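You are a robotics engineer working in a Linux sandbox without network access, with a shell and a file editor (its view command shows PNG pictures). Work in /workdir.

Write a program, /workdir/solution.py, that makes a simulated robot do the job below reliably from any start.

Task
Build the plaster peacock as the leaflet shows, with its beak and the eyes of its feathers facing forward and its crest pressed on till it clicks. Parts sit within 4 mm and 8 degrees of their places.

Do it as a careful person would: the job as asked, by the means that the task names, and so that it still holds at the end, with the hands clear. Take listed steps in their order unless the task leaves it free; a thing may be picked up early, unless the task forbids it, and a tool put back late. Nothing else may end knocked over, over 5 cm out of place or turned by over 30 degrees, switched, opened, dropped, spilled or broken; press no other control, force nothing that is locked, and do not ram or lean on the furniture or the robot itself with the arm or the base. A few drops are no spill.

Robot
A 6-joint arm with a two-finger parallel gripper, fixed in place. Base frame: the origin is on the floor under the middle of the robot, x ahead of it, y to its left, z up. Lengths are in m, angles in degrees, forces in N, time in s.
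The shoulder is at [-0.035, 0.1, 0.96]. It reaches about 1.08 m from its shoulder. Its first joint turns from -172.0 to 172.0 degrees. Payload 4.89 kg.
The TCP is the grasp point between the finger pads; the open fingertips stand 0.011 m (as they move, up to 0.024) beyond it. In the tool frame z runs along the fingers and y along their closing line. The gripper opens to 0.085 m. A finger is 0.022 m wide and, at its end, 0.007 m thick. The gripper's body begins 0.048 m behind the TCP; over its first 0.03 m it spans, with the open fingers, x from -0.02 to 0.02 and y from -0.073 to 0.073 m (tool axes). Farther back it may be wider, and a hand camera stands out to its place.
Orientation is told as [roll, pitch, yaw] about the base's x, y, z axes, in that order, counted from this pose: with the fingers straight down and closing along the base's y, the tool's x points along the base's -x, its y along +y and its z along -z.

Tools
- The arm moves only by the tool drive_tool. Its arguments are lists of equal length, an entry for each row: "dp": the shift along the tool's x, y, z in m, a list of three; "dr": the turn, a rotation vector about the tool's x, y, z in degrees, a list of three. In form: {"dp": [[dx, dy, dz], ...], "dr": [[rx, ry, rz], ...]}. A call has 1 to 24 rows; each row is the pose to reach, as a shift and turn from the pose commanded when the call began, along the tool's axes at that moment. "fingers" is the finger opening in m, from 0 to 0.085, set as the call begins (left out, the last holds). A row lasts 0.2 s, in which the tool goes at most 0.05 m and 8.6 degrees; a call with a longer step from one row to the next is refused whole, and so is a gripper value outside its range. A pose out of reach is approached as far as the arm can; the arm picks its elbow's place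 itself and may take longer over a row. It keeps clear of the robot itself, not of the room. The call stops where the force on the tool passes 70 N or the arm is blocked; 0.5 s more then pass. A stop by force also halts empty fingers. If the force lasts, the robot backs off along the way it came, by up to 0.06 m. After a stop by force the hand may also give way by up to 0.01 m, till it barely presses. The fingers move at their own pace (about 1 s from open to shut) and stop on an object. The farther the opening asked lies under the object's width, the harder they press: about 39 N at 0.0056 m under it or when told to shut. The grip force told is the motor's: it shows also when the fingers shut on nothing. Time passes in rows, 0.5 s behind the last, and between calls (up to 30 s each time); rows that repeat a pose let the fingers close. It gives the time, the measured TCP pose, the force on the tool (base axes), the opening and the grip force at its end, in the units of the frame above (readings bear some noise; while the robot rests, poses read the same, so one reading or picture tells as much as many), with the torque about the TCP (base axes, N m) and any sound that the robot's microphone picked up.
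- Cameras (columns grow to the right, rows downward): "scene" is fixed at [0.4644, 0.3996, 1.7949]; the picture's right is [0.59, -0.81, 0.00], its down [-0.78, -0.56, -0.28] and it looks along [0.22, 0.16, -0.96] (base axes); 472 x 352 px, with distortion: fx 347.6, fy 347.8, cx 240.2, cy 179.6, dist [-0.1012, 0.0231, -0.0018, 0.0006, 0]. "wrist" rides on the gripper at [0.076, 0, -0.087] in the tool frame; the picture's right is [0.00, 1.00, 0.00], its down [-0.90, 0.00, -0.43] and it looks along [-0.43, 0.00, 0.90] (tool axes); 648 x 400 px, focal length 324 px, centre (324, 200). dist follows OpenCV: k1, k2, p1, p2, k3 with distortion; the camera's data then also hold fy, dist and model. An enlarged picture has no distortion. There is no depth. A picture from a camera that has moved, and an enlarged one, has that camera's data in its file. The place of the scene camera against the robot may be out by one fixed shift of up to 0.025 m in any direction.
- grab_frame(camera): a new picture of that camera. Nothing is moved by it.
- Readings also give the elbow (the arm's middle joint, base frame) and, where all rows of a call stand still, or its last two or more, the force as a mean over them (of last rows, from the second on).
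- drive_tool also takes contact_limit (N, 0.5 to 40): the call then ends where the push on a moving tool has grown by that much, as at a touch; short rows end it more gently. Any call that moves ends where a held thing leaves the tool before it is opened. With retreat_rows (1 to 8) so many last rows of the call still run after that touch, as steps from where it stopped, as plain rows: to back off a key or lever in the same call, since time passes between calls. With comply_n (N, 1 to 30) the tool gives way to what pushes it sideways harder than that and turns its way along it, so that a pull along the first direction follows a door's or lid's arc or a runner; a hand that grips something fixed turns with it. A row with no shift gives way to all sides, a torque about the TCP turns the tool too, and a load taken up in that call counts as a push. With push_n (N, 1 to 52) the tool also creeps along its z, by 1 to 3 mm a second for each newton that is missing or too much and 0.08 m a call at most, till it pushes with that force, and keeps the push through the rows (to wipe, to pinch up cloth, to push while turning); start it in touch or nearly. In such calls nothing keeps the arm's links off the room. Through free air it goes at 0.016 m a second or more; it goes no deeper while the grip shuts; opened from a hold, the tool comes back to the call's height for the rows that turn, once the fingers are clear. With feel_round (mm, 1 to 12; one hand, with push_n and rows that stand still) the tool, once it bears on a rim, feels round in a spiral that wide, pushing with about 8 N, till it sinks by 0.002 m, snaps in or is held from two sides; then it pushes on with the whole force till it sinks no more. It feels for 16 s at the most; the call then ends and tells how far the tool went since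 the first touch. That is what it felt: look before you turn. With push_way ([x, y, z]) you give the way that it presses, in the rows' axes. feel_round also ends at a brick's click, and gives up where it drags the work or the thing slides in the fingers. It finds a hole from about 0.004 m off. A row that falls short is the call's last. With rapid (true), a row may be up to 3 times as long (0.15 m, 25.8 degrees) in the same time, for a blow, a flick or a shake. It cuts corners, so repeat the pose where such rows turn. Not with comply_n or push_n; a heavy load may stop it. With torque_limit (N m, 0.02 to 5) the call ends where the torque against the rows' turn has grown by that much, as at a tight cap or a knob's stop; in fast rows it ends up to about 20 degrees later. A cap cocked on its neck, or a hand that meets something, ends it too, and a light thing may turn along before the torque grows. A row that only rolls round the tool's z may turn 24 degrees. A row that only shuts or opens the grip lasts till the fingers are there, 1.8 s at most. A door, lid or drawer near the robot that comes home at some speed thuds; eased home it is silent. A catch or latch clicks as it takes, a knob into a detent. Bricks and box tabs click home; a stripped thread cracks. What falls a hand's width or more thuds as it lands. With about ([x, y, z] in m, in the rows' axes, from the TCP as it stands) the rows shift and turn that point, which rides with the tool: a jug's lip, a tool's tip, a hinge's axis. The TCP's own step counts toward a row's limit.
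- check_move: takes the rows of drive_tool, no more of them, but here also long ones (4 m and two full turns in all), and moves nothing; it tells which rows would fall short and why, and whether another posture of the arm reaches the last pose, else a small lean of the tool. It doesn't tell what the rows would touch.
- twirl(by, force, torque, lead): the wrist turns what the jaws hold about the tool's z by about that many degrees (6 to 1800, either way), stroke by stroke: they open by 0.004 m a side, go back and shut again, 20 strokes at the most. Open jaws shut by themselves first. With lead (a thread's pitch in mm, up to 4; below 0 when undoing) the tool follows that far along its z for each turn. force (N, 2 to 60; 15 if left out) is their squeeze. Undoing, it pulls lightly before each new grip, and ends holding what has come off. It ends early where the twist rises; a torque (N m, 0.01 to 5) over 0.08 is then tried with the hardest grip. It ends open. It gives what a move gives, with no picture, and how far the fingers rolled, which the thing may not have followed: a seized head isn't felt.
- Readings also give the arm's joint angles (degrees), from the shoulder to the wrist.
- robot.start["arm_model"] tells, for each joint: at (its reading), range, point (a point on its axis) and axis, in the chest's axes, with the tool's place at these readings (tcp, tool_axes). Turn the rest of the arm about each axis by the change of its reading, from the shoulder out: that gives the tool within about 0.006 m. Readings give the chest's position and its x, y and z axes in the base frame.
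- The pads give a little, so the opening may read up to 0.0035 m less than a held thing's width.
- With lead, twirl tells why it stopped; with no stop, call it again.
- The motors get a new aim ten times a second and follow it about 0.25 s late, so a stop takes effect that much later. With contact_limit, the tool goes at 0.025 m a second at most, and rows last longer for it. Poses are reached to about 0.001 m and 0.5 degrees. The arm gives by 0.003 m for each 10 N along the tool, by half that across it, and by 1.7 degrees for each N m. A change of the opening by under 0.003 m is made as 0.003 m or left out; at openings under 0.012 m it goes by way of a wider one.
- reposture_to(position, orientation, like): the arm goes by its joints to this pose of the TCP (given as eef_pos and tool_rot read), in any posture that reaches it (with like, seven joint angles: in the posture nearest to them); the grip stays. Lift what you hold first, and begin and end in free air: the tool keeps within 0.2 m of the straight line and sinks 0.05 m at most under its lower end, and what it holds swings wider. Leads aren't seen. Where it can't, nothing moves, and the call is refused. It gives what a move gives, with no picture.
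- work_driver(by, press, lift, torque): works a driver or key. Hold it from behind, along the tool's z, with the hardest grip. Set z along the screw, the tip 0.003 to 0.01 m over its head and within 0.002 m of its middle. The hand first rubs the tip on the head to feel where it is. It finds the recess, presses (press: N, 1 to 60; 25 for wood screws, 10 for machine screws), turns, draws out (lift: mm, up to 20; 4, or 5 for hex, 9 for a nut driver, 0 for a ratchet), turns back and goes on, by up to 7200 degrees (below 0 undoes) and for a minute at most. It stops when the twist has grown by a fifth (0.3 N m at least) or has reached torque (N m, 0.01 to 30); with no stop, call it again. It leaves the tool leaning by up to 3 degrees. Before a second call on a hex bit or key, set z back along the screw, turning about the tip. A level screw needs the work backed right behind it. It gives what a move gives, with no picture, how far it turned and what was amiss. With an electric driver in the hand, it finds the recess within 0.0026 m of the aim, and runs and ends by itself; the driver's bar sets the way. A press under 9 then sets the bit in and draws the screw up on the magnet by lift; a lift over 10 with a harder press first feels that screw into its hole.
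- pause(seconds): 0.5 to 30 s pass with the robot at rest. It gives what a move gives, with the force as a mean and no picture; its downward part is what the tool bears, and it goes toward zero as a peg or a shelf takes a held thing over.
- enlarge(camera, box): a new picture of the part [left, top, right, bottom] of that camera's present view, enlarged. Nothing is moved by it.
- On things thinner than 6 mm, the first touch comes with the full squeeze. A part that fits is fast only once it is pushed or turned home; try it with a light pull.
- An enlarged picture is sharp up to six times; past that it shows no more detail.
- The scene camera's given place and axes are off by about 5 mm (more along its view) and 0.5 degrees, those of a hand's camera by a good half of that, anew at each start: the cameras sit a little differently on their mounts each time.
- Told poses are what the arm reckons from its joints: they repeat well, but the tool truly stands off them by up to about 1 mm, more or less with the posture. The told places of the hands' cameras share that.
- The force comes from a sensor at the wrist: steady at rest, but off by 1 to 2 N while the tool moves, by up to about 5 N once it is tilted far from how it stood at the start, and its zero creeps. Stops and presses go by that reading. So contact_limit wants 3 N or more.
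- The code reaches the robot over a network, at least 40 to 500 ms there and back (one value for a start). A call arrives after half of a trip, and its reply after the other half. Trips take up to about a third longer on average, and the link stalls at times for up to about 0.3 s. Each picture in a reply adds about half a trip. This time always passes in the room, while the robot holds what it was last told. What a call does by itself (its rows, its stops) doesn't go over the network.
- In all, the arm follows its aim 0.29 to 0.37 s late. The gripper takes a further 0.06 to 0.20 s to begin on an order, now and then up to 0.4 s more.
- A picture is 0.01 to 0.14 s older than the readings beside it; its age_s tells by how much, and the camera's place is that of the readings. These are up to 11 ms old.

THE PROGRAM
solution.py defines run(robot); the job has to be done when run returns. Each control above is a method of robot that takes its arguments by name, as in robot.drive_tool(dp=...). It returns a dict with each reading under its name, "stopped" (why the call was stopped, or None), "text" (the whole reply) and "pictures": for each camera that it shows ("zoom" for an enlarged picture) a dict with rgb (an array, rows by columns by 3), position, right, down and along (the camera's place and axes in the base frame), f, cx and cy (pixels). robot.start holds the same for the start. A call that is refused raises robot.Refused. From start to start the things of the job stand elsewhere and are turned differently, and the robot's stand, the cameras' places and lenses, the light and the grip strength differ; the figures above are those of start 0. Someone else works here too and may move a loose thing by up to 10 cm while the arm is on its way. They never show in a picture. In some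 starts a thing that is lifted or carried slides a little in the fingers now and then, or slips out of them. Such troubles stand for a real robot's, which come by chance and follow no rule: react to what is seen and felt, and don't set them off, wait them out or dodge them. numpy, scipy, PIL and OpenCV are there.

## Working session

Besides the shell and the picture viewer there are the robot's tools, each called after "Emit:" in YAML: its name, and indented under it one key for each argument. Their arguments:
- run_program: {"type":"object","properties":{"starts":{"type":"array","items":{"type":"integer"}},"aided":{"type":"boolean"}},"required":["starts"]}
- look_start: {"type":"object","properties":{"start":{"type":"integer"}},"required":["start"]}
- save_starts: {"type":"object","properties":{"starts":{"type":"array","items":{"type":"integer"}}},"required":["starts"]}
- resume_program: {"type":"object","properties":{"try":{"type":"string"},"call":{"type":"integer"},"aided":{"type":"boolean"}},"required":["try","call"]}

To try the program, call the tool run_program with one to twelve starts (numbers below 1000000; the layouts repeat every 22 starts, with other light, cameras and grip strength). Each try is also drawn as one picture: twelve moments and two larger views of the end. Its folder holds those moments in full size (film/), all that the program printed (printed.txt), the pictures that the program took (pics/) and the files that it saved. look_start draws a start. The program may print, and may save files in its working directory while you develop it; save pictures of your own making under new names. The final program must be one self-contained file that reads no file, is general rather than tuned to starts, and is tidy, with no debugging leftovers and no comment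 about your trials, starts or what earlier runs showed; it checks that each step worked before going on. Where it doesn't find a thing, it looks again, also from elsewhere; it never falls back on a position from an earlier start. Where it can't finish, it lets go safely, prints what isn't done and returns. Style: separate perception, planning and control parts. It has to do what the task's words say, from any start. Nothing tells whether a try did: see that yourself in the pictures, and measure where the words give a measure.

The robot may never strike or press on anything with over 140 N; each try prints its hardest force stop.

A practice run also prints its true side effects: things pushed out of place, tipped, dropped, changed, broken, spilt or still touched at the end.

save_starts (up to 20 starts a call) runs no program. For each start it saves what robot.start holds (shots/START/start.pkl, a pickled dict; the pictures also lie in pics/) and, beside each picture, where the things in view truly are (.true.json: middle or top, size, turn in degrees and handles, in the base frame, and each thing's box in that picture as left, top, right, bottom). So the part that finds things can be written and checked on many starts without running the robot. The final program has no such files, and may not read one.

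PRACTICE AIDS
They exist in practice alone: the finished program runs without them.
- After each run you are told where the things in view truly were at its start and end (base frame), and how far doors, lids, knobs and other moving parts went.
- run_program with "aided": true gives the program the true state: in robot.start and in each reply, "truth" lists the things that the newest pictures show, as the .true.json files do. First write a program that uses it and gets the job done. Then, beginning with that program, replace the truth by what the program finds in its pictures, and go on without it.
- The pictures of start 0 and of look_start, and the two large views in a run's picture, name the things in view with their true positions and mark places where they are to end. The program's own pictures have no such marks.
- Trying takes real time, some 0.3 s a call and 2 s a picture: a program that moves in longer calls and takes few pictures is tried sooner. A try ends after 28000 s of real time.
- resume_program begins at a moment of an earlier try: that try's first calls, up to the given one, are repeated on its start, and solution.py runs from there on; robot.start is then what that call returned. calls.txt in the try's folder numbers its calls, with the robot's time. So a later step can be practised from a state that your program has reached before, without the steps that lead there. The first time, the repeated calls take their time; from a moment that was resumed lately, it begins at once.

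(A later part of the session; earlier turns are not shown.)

```bash
cd /workdir && cat src/d2_grips.py
```

```text
# ============================================================================
# Planning: grips, and how to bring a part to its seat
# ============================================================================

STAND_OFF = 55 * MM
HOVER, AIM = 25 * MM, 7 * MM


class Grip:
    """The tool's pose in a thing's frame, the thing's width between the pads, and where they touch it (tool frame)."""

    def __init__(self, kind, tool, width, touch, cost):
        self.kind, self.tool, self.width, self.touch, self.cost = kind, tool, width, touch, cost
        self.opening, self.plan = min(width + 22 * MM, WIDEST), self

    def with_tool(self, tool):
        """The same grip as it has turned out in the hand."""
        grip = Grip(self.kind, tool, self.width, self.touch, self.cost)
        grip.plan = self.plan
        return grip

    @property
    def slid(self):
        """How far the pads are from where they were planned, along the thing."""
        return abs((self.tool @ self.touch)[2, 3] - (self.plan.tool @ self.touch)[2, 3])

    def shows_peg(self):
        """Whether the camera has a good view of the thing's peg, if it has one."""
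        camera = (self.tool @ CAMERA)[:3, 3]
        to_peg = unit(camera * (1, 1, 0)) * 3.5 * MM + UP * 2 * MM - camera
        depth = min(piece.ray_depths(camera, unit(to_peg)[None])[0] for piece in self.kind.pieces)
        in_view = unit(to_peg) @ (self.tool @ CAMERA)[:3, 2] > 0.92
        return not self.kind.pegged or (in_view and depth > np.linalg.norm(to_peg) - 12 * MM)

    def can_aim(self, room, pose, depth, margin=4 * MM):
        """Whether the camera can watch the thing's peg, if it has one, enter a seat."""
        eye = (pose @ shift(z=depth + AIM) @ self.tool @ CAMERA)[:3, 3]
        rim = unit((self.tool @ CAMERA)[:3, 3] * (1, 1, 0)) * 4 * MM + UP * (depth + AIM / 2)
        return not self.kind.pegged or (self.shows_peg and not room.hides(moved(pose, rim), eye, margin))

    def poses(self, pose, way_out):
        """Tool poses at a thing: gripping it, backed off from it, and drawing it out."""
        tool = pose @ self.tool
        return [tool, rigid(position=way_out) @ tool, tool @ shift(z=-STAND_OFF),
                rigid(position=way_out / 2) @ tool, tool @ shift(z=-STAND_OFF / 2)]

    def clearances(self, room, poses):
        yield room.round_hand(poses[0], self.width)
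        for tool in poses:
            yield room.round_hand(tool, self.opening)


@functools.lru_cache(maxsize=None)
def grips_of(kind):
    """All grips in which the pads close squarely on a pinch and nothing else of the hand touches."""
    grips = []
    for pinch, side in itertools.product(kind.pinches, (1, -1)):
        line = side * np.array(pinch.line, float)
        down = unit(line * line[2] - UP)
        base = rigid(np.c_[np.cross(line, down), line, down], np.array(pinch.middle) * MM)
        for angle, (rank, (x, z)) in itertools.product(range(-180, 180, 10), enumerate(pinch.spots)):
            tool = base @ turn("y", angle) @ shift(-x * MM, 0, -z * MM)
            local = moved(inverse(tool), kind.skin)
            between_pads = local[(abs(local[:, 0]) < 11 * MM) & (abs(local[:, 2] - 4 * MM) < 19 * MM), 1]
            width, offset = np.ptp(between_pads), (between_pads.max() + between_pads.min()) / 2
            cost = pinch.cost + 0.1 * rank + 0.6 * min(abs(angle) / 45, 2) ** 2
            grip = Grip(kind, tool @ shift(y=offset), width, shift(x * MM, 0, z * MM), cost)
            local = local - (0, offset, 0)
            passing = np.vstack([local + UP * back for back in (0, 0.02, 0.04)])
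            if (abs(offset) < 2 * MM and width < WIDEST - 10 * MM
                    and box_distances(local, hand_boxes(round(width, 3))[:, 2:]).min() > 1.5 * MM
                    and box_distances(passing, hand_boxes(round(grip.opening, 3))).min() > 4 * MM):
                grips.append(grip)
    return sorted(grips, key=lambda grip: grip.cost)


class Stop:
    """A pose in which a thing rests, on the table or in a seat."""

    def __init__(self, pose, seat=None, cost=0.0):
        self.pose, self.seat, self.cost = pose, seat, cost
        self.way_out = pose[:3, 2] * (seat.depth + HOVER) if seat else UP * 1.5 * HOVER


def berth_merit(room, grip, pose, way_out, least, slack=0.0):
    """How well the arm can grip a thing at a pose and draw it out; None if it keeps less than `least` off things."""
    downward = -pose[2, :3] @ grip.tool[:3, 2]
    if downward < 0.4 or room.over_table(pose @ grip.tool, grip.width) < least:
        return None
    poses = grip.poses(pose, way_out)
    postures = list(itertools.takewhile(lambda joints: joints is not None, (joints_for(p, slack) for p in poses)))
    if len(postures) < len(poses) or np.ptp(postures, axis=0).max() > 60:
        return None
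    free = AMPLE
    for clearance in itertools.chain(grip.clearances(room, poses), map(room.round_arm, poses[:3], postures)):
        free = min(free, clearance)
        if free < least:
            return None
    return min(free / (12 * MM), 1) + min(np.min(postures, axis=0)[2], 36) / 40 + downward


def can_lift(room, thing):
    """Whether nothing hangs over a loose thing."""
    heights = [] if thing.seat else np.arange(1.5 * HOVER, 0.13, 15 * MM)
    return all(room.round_thing(thing.kind, shift(z=height) @ thing.pose) > 4 * MM for height in heights)


Pick = namedtuple("Pick", "detours merit grip pose")
Slide = namedtuple("Slide", "grip poses blockers")


class Transfer:
    """Ways to bring a thing to one of the seats, if need be by putting it down and gripping it anew.

    Without seats the goal is any rest that keeps away from the things in `keep_free`.
    """

    def __init__(self, world, thing, seats=(), keep_free=()):
        self.world, self.thing, self.keep_free = world, thing, list(keep_free)
        self.fallen = lean(thing.pose[:3, 2]) > 45
        self.room, self.berths = Room(world.without(thing), world.level), {}
        self.later_room = Room(world.without(thing) + self.keep_free, world.level)
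        self.goals = self.uncovered(seats) if seats else self.rests

    def uncovered(self, seats):
        """Stops at those of the seats that no loose part lies across."""
        loose = [other for other in self.world.without(self.thing) if other.kind in PARTS and not other.seat]
        room = Room(loose, self.world.level)
        return [Stop(seat.pose, seat) for seat in seats if all(
            room.round_thing(self.thing.kind, seat.pose @ shift(z=height)) > 3 * MM
            for height in np.linspace(0, seat.depth + HOVER, 6))]

    def berth(self, grip, stop, taking=False):
        """The merit of a grip at a stop and the thing's pose there, or None."""
        if (grip, stop) not in self.berths:
            self.berths[grip, stop] = max(self._berths(grip, stop, taking), key=lambda berth: berth[0], default=None)
        return self.berths[grip, stop]

    def _berths(self, grip, stop, taking):
        """The grip that the hand has, and one on a fallen thing, may come nearer to other things than the rest."""
        least, slack = (4 * MM, 0) if grip is grip.plan else (2 * MM, 3)
        if not stop.seat and not (self.world.stands(self.thing) if taking else lean(stop.pose[:3, 2]) < 5):
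            least = MM
        if stop.seat and not taking and (stop.seat.host.kind is PLINTH and grip.cost > 1.9
                                         or not grip.plan.can_aim(self.room, stop.pose, stop.seat.depth, least)):
            return
        room = self.room if taking or stop.seat else self.later_room
        for pose in grip.kind.spun(stop.pose):
            merit = berth_merit(room, grip, pose, stop.way_out, least, slack)
            if merit is not None:
                yield merit - stop.cost, pose

    def rests(self):
        """Where the thing can be put down for a while: upright, or else lying if it is not upright now."""
        kind, world = self.thing.kind, self.world
        upright, *lying = kind.rests
        poses = [(turn("z", yaw) @ rest, 1) for rest in lying for yaw in range(0, 360, 30) if self.fallen]
        if kind.name == "feather":
            stops = self.uncovered(seat for seat in block_seats(world.things) if world.vacant(seat.pose, self.thing))
        else:
            stops = []
            poses += [(turn("z", yaw) @ upright, 0) for yaw in range(0, 30 if kind.turned else 360, 30)]
        spots = free_spots(world, self.thing, self.keep_free) if poses else []
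        return stops + [Stop(shift(x, y, world.level) @ pose, cost=cost + more) for x, y, cost in spots
                        for pose, more in poses]

    def stages(self):
        """The goals, then the rests that are one grip away from these, and so on."""
        stops = self.goals
        for _ in range(4 if self.fallen else 2):
            yield stops
            onward = (grip for grip in grips_of(self.thing.kind) if any(self.berth(grip, stop) for stop in stops))
            onward = list(itertools.islice(onward, 12 if stops is self.goals and not self.fallen else None))
            stops = [rest for rest in self.rests if any(self.berth(grip, rest) for grip in onward)]
        yield stops

    def best(self, offers):
        """From (merit, grip) pairs the best that leads on: how many rests it needs, its merit, grip and stop."""
        for detours, stops in enumerate(self.stages()):
            options = []
            for merit, grip in sorted(offers, key=lambda offer: -offer[0]):
                berths = [(berth, stop) for stop in stops if (berth := self.berth(grip, stop))]
                if berths:
                    (there, pose), stop = max(berths, key=lambda pair: pair[0][0])
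                    options.append((detours, merit + there, grip, Stop(pose, stop.seat)))
                if len(options) == 8:
                    break
            if options:
                return max(options, key=lambda option: option[1])
        return None

    def pick(self, avoid=()):
        """The best way from where the thing lies: rests needed, merit, grip, and the thing's pose for that grip."""
        here = Stop(self.thing.pose, self.thing.seat)
        offers = [(berth[0] - grip.cost - sum(grip is bad for bad in avoid), grip) for grip in grips_of(self.thing.kind)
                  if (berth := self.berth(grip, here, taking=True))]
        best = self.best(offers) if offers and can_lift(self.room, self.thing) else None
        return best and Pick(*best[:3], self.berth(best[2], here, taking=True)[1])

    def drop(self, grip):
        """The stop to bring the thing to in the grip that it has; any rest where none leads on."""
        best = self.best([(0, grip)]) or Transfer(self.world, self.thing, (), self.keep_free).best([(0, grip)])
        return best and best[3]


def plan_press(world, crest):
    """How to set the shut fingertips on top of the crest, as upright as can be."""
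    room = Room(world.without(crest), world.level)
    for tilt in (0, 10, 20):
        options = []
        for spin, side in itertools.product(range(0, 360, 15), (1, -1)):
            tool = standing(0, 0, CREST.corners[-1, 2], spin) @ turn("y", 180 + side * tilt) @ shift(z=-fingertip(0))
            grip = Grip(CREST, tool, 0.0, np.eye(4), 0.0)
            merit = berth_merit(room, grip, crest.pose, UP * HOVER, 4 * MM)
            options += [] if merit is None else [(merit, grip)]
        if options:
            return max(options, key=lambda option: option[0])[1]
    raise NoWay("there is no way to press the crest")


def blockers_of(world, thing, seats, keep_free):
    """The loose parts without any one of which the thing could be brought to one of the seats."""
    blockers = []
    for other in world.without(thing):
        if other.kind in PARTS and not world.built_in(other):
            emptier = copy.copy(world)
            emptier.things = world.without(other)
            blockers += [other] if Transfer(emptier, thing, seats, keep_free).pick() else []
    return blockers


def stranded_parts(world):
    """The small parts that can be taken up now, but not once the steps before theirs are done."""
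    site, built, stranded = world.one_of(PLINTH).pose, [], []
    for step, part in finished_layout():
        thing = next(iter(world.spares(step)), None)
        if thing and thing.kind.name != "feather" and not thing.seat:
            gone = {other.kind for other in built}
            room = Room([other for other in world.without(thing) if other.kind not in gone] + built, world.level)
            if not any(berth_merit(room, grip, pose, UP * HOVER, 7 * MM, -3) is not None
                       for grip in grips_of(thing.kind) for pose in thing.kind.spun(thing.pose)):
                stranded += [thing] if Transfer(world, thing, (), peacock_at(site)).pick() else []
        built.append(Thing(part.kind, site @ part.pose))
    return stranded


def layings(world, thing, grip, keep_free, tilts):
    """Poses on free parts of the table for a held thing, turned about the vertical and tilted about the pads."""
    room, spots = Room([], world.level), free_spots(world, thing, keep_free)
    for tilt, (x, y, _), yaw in itertools.product(tilts, spots, (0, 45, -45, 90, -90, 135, -135, 180)):
        pose = thing.pose @ grip.tool @ turn("y", tilt) @ inverse(grip.tool)
        pose = standing(x, y, 0, yaw) @ rigid(position=-moved(pose, thing.kind.centre)) @ pose
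        pose = thing.kind.laid(pose, world.level)
        if room.over_table(pose @ grip.tool, grip.width) > -5 * MM and joints_for(pose @ grip.tool) is not None:
            yield pose


def free_spots(world, thing, keep_free, count=3):
    """Roomy places on the table within easy reach: x, y and a cost."""
    room = world.table.room(world.without(thing) + keep_free)
    places = world.table.places().reshape(-1, 2)
    reach = np.linalg.norm(places - SHOULDER[:2], axis=1)
    costs = (12 * np.maximum(0.11 - room.ravel(), 0) + 8 * np.maximum(abs(reach - 0.66) - 0.14, 0)
             + 0.5 * np.linalg.norm(places - thing.middle[:2], axis=1))
    costs[room.ravel() < thing.kind.radius + 10 * MM] = np.inf
    spots = []
    while len(spots) < count and np.isfinite(costs.min()):
        spots.append((*places[costs.argmin()], costs.min()))
        costs[np.linalg.norm(places - spots[-1][:2], axis=1) < 0.12] = np.inf
    return spots


# ============================================================================
# Planning: where the plinth has to stand for the arm to reach all its seats
# ============================================================================

def finished_layout():
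    """All parts with their poses on the plinth, in the order of the steps."""
    poses, layout = {PLINTH: np.eye(4)}, []
    for step in STEPS:
        for place in step.places:
            poses[step.kind] = poses[step.host] @ place
            layout.append((step, Thing(step.kind, poses[step.kind])))
    return layout


def peacock_at(site):
    """The plinth and all its parts, as they would stand at a site."""
    return [Thing(PLINTH, site)] + [Thing(part.kind, site @ part.pose) for _, part in finished_layout()]


@functools.lru_cache(maxsize=None)
def seat_grips(index):
    """Good grips for a part of the finished layout that keep the hand off the earlier parts, with the part's pose."""
    layout = finished_layout()
    step, part = layout[index]
    earlier = [other for at, (its, other) in enumerate(layout) if at < index or (at > index and its is step)]
    room, found = Room(earlier + [Thing(PLINTH, np.eye(4))], 0.0), []
    for grip, pose in itertools.product(grips_of(step.kind), step.kind.spun(part.pose)[::2]):
        poses = grip.poses(pose, pose[:3, 2] * (step.depth + HOVER))
        if grip.cost < 0.5 and grip.can_aim(room, pose, step.depth) and poses[0][2, 2] < -0.4 and all(
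                clearance > 5 * MM for clearance in grip.clearances(room, poses)):
            found.append((grip, pose))
    return found[:24]


class Site:
    """Tells whether the rest of the peacock can be built with the plinth at a pose, and how to slide it there."""

    STRIDE, SWING, SPAN = 15 * MM, 10, 16

    def __init__(self, world, ignored=()):
        self.world, self.plinth = world, world.one_of(PLINTH)
        self.loose = [thing for thing in world.without(self.plinth, *ignored) if not world.built_in(thing)]
        self.tasks = []
        for index, (step, _) in enumerate(finished_layout()):
            if world.open_places(step):
                gone = {part.kind for _, part in finished_layout()[:index + 1]}
                gone -= {step.kind} if len(world.open_places(step)) > 1 else set()
                around = [thing for thing in self.loose if thing.kind not in gone]
                self.tasks.append((index, step, Room(around, world.level)))
        self.fallen = {}
        for thing in self.loose:
            if thing.kind in PARTS and not thing.seat and not world.stands(thing):
                room = Room([other for other in self.loose if other is not thing], world.level)
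                options = itertools.product(grips_of(thing.kind), thing.kind.spun(thing.pose))
                self.fallen[thing] = [(grip, pose) for grip, pose in options
                                      if berth_merit(room, grip, pose, UP * HOVER, 2 * MM) is not None]

    def frees(self, site, least):
        """Whether the plinth, with what is on it, leaves the hand room to take up what has fallen."""
        for thing, options in self.fallen.items():
            room = Room([Thing(part.kind, site @ inverse(self.plinth.pose) @ part.pose)
                         for part in [self.plinth] + self.world.riders(self.plinth)], self.world.level - AMPLE)
            if options and not (can_lift(room, thing) and any(
                    berth_merit(room, grip, pose, UP * HOVER, least) is not None
                    for grip, pose in options[::len(options) // 40 + 1])):
                return False
        return True

    def serves(self, site, least, slack):
        for task in list(self.tasks):
            index, step, room = task
            options = [(grip, site @ pose) for grip, pose in seat_grips(index)]
            pose = options[0][1]
            way_out = pose[:3, 2] * (step.depth + HOVER)
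            if (all(berth_merit(room, grip, at, way_out, least, slack) is None for grip, at in options) or
                    min(room.round_thing(step.kind, at) for at in (pose, rigid(position=way_out) @ pose)) < least):
                self.tasks.sort(key=lambda other: other is not task)
                return False
        return self.frees(site, least)

    def slide(self, least, slack, longest):
        """The grip and the plinth's poses on the shortest slide to a place that serves, or None."""
        table, start = self.world.table, self.plinth.pose
        if self.serves(start, least, slack):
            return None, [start]
        room, rim = table.room(self.loose), PLINTH.pieces[2].points
        rim = rim[rim[:, 2] == 0]

        def pose_of(state):
            return standing(*(start[:3, 3] + (state[0] * self.STRIDE, state[1] * self.STRIDE, 0)),
                            heading(start[:, 0]) + state[2] * self.SWING)

        def clearance(state):
            return table.look_up(room, moved(pose_of(state), rim)).min()

        shifts, swings = np.arange(-self.SPAN, self.SPAN + 1), np.arange(-18, 19)
        offsets = np.stack(np.meshgrid(shifts, shifts, indexing="ij"), -1)[:, :, None] * self.STRIDE
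        free = np.stack([table.look_up(room, moved(pose_of((0, 0, swing)), rim)[:, :2] + offsets).min(-1)
                         for swing in swings], -1)
        open_cells = free > np.clip(clearance((0, 0, 0)) - MM, 0, 9 * MM)
        open_cells.flat[free.size // 2] = True
        states = np.stack(np.meshgrid(shifts, shifts, swings, indexing="ij"), -1).reshape(-1, 3)
        lengths, parents = shortest_ways(open_cells, 1 + 60 * np.maximum(AMPLE - free, 0), len(states) // 2)
        around, built = Room(self.loose, self.world.level), self.world.riders(self.plinth)
        riders = [(thing.kind, inverse(start) @ thing.pose) for thing in built]
        grips = [grip for grip in grips_of(PLINTH)
                 if berth_merit(Room(built, self.world.level), grip, start, UP * MM, 4 * MM, 30) is not None]
        for node in np.argsort(lengths):
            if lengths[node] * self.STRIDE > longest or not grips:
                return None
            if node == len(states) // 2 or states[node, :2].sum() % 2 or free.flat[node] < 9 * MM:
                continue
            if self.serves(pose_of(states[node]), least, slack):
                way = traced_back(parents, node)
                poses = [pose_of(state) for state in straightened(
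                    states[way], lambda state: clearance(state) >= min(free.flat[way].min(), 15 * MM) - 0.5 * MM)]
                if all(around.round_thing(kind, pose @ place) > 8 * MM for pose in poses for kind, place in riders):
                    grip = next((grip for grip in grips if can_slide(around, grip, poses)), None)
                    if grip:
                        return grip, poses
        return None


def shortest_ways(open_cells, weights, source):
    """Dijkstra's lengths and parents over the open cells of a grid."""
    numbers = np.arange(open_cells.size).reshape(open_cells.shape)
    padded = np.pad(np.where(open_cells, numbers, -1), 1, constant_values=-1)
    links = []
    for step in itertools.product((-1, 0, 1), repeat=3):
        others = np.roll(padded, step, (0, 1, 2))[1:-1, 1:-1, 1:-1]
        linked = open_cells & (others >= 0) & any(step)
        links.append((weights[linked] * np.linalg.norm(step), others[linked], numbers[linked]))
    costs, sources, targets = map(np.concatenate, zip(*links))
    return dijkstra(coo_matrix((costs, (sources, targets)), (numbers.size,) * 2).tocsr(),
                    indices=source, return_predecessors=True)


def straightened(way, allowed):
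    """States half a cell apart along a way through a grid, with its corners cut where that is allowed."""
    states, at = [way[0]], 0
    while at < len(way) - 1:
        for to in range(len(way) - 1, at, -1):
            line = np.linspace(way[at], way[to], 2 * abs(way[to] - way[at]).max() + 1)[1:]
            if to == at + 1 or all(map(allowed, line)):
                break
        states.extend(line)
        at = to
    return states


def can_slide(room, grip, poses):
    tools = [pose @ grip.tool for pose in poses]
    if any(berth_merit(room, grip, pose, UP * 5 * MM, 6 * MM) is None for pose in (poses[0], poses[-1])):
        return False
    postures = [joints_for(tool) for tool in tools]
    return (all(joints is not None for joints in postures) and abs(np.diff(postures, axis=0)).max() < 30
            and all(room.round_robot(joints, grip.width) > 5 * MM for joints in postures)
            and Room([], room.level).round_hand(tools[0], grip.opening) > 5 * MM)


def plan_slide(world):
    """The grip, the plinth's poses on its way, and the parts to clear away first; None if all can or must stay."""
    if Site(world).serves(world.one_of(PLINTH).pose, 6 * MM, 0):
        return None
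    small = [thing for thing in world.things if thing.kind in (BODY, NECK, CREST) and not thing.seat]
    for least, slack, longest in ((11 * MM, -6, 0.3), (8 * MM, -2, 0.7)):
        for count in range(len(small) + 1):
            for ignored in itertools.combinations(small, count):
                slide = Site(world, ignored).slide(least, slack, longest)
                if slide:
                    return Slide(*slide, list(ignored))
    return None
```

```bash
cd /workdir && export OMP_NUM_THREADS=1; grep -n "neck" runs/052_start338/debug.txt | head -12 | cut -c1-170; grep -v "fit_seated" runs/052_start1032/debug.txt | sed -n '/c118/,/c144/p' | cut -c1-170; python dev/show2.py 052_start1032:41r,42r,44r,47r,76r,74r 052_start338:138r,137r,135r; grep -n "def fit_held" -B32 -A52 src/c3_find.py
```

```text
3:  87 c28   #16 recognise neck 0.82 at [802.1 482.8 748.6] yaw 150 up -0.02
151: 929 c291 TAKE neck 1 [802.1 482.8 748.6]
152: 961 c299     #[99] on_table neck 0.87/158 [ 0.4  0.2 -1.1  0.1 -0.2  0. ]  TRUE [-0.6  0.5 -0.2] tilt 91/91.0
153: 968 c303   close_on neck cost 3.50 tool [-16.9   2.2  26.   -8.6 -89.7  -8.6] w 21.1/22.6 sq 37
154: 978 c305     #[100] fit_held neck 0.89/150 [ -1.2  -4.5   0.2 -10.    1.1   1.7]  TRUE [ 1.1 -0.  -0.7] tilt 91/89.9
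155: 978 c305 PUT neck 1
158: 999 c307 TROUBLE the neck has slipped out of the fingers
170:1048 c325   #108 recognise neck 0.75 at [811.2 282.  748.5] yaw -121 up -0.02
174:1057 c328 TAKE neck 0 [811.2 282.  748.5]
175:1057 c328 TROUBLE there is no way to take the neck
187:1097 c342   #118 recognise neck 0.76 at [811.7 282.5 748.5] yaw -121 up -0.03
191:1105 c345 TAKE neck 0 [811.7 282.5 748.5]
 426 c118   close_on green feather cost 0.03 tool [  0.   -0.3  94.   15.7  -0.  179.3] w 8.1/8.7 sq 19
 437 c120     #[42] fit_held green feather 0.77/30 [ 30.   -2.2 -13.7  -1.  -17.1  -0.4]  TRUE [-17.1   0.9  10.3] tilt 23/17.2
 437 c120 PUT green feather 1
 462 c125     #[44] fit_held green feather 0.81/32 [10.1 -1.9  0.2 -0.9 -5.2 -0.5]  TRUE [-20.6   0.7  12.8] tilt 40/5.3
 462 c125     #[43] on_table block 0.88/40 [-0.3 -0.2  0.   0.   0.   0.1]  TRUE [-0.3 -0.7 -0.7] tilt 0/0.0
 474 c128     #[46] fit_held green feather 0.80/20 [-0.1 -0.1 -0.  -0.1  0.   0.1]  TRUE [-20.1   0.9  12.5] tilt 46/0.4
 474 c128     #[45] on_table block 0.79/34 [-0.2 -0.1  0.   0.   0.   0. ]  TRUE [-0.2 -0.6 -0.7] tilt 0/0.0
 480 c129     nose 4 False off [-0.8 -0.2 27.1 -0.1  0.4  0.1] F [ 0.6  0.2 -0.3] sq 25
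 483 c130     #[47] fit_held green feather 0.77/26 [-0.  0. -0.  0.  0.  0.]  TRUE [-20.9   1.4  13.1] tilt 46/0.4
 483 c130     #[47] on_table block 0.74/39 [-0.  -0.3  0.   0.   0.  -0. ]  TRUE [-0.2 -0.4 -0.7] tilt 0/0.0
 486 c131     nose 4 False off [ 1.6  3.6 26.9 -0.1 -0.4 -0.3] F [ 0.4  0.7 -0.1] sq 25
 489 c132     nose 4 False off [ 0.3  5.1 23.4  0.3 -0.1  0.1] F [ 1.   0.6 -0.5] sq 25
 502 c134     nose 5 False off [-0.2  3.5 -5.9 -0.   0.2  0.1] F [ 0.6  0.7 -0.1] sq 25
 509 c135     nose 4 False off [ 0.1 -0.2 23.3 -0.3 -0.1 -0.4] F [ 0.7  0.4 -1.2] sq 25
 521 c137     nose 5 False off [ 1.1 -0.3 -6.   0.2 -0.1  0. ] F [-0.1  0.6 -0.1] sq 24
 524 c138     nose 7 False off [ 1.1 -0.3 -8.1  0.2 -0.1  0. ] F [0.6 0.8 0.1] sq 25
 540 c144   #48 recognise green feather 0.58 at [671.8 594.4 756. ] yaw 143 up 0.17
329-
330-def block_seat(world, feather):
331-    near = [seat for seat in block_seats(world.things) if gap(seat.pose, feather.pose)[0] < 10 * MM]
332-    return min(near, key=lambda seat: gap(seat.pose, feather.pose)[1], default=None)
333-
334-
335-def fit_seated(thing, pictures, others, guesses):
336-    """Fits a thing in its seat, which it may not have reached the bottom of; the likeliest guess comes first."""
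337-    tilt, results = 0.6 if thing.kind is BODY else 2, []
338-    spread = (0.7 * MM, 0.7 * MM, 2 * MM, tilt, tilt, 0.01 if thing.kind.turned else 2)
339-    reaches = np.array([4, 2, 1, 0.6] if thing.kind.name == "feather" else [2, 1.2, 0.6]) * MM
340-    for guess in guesses:
341-        thing.pose = guess
342-        match = fit(thing, pictures, others, spread, reaches, thing.pose @ shift(z=thing.seat.depth * 0.7))
343-        results.append((match, thing.pose))
344-        if match.share > 0.85:
345-            break
346-    match, thing.pose = max(results, key=lambda result: result[0].evidence)
347-    return match
348-
349-
350-def paint_past_peg(feather, picture, others):
351-    """How much of a short stretch beyond a feather's peg still shows its paint, as where the peg is really longer."""
352-    outline = picture.project(moved(feather.pose, feather.kind.points))
353-    end, middle = picture.project([feather.pose[:3, 3], feather.middle])
354-    onward, scale = unit(end - middle), picture.pixels_per_metre(feather.pose[:3, 3])
355-    pixels = end + np.outer(((outline - end) @ onward).max() + np.linspace(2, 6, 9) * MM * scale, onward)
356-    strange = picture.first_hits(pixels, picture.with_hand(others))[2] != feather.kind.paint
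357-    hsv = cv2.cvtColor(picture.colours(pixels[None]), cv2.COLOR_RGB2HSV)[0]
358-    return (shows_paint(feather.kind.paint, hsv) & strange & picture.shows(pixels)).mean()
359-
360-
361:def fit_held(thing, pivot, picture, others, known=False, firm=False):
362-    """Fits a thing between the pads, where it may have slid or swung.
363-
364-    `known` says that it has been measured there before, and `firm` that its depth is known by touch.
365-    """
366-    start, results = thing.pose, []
367-    spread = np.array([2 * MM, 0.5 * MM, (0.2 if firm else 1.5) * MM, 1, 3, 0.01 if thing.kind.turned else 1])
368-    guesses = [(0.1 * bool(slide or swing) + slide / 150 + abs(swing) / 100, slide, swing, 1)
369-               for slide in ((0,) if firm else (0, 6, 12, 18)) for swing in (0, -5, 5, -10, 10, -17, 17, -25, 25)]
370-    for doubt, slide, swing, freedom in sorted(guesses + [(-0.06, 0, 0, 0.25)] * known):
371-        thing.pose = pivot @ turn("y", swing) @ shift(z=slide * MM) @ inverse(pivot) @ start
372-        match = fit(thing, [picture], others, spread * freedom, np.array([6, 3, 1.5, 0.8, 0.6]) * MM, pivot)
373-        tip = thing.kind.name == "feather" and (match.at_foot >= 2) - 1.6 * paint_past_peg(thing, picture, others)
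374-        results.append((match.share * (1 + 0.55 * tip) - doubt, match, thing.pose))
375-        if freedom == 1 and match.share + 0.2 * tip > 0.9:
376-            break
377-    _, match, thing.pose = max(results, key=lambda result: result[0])
378-    return match
```

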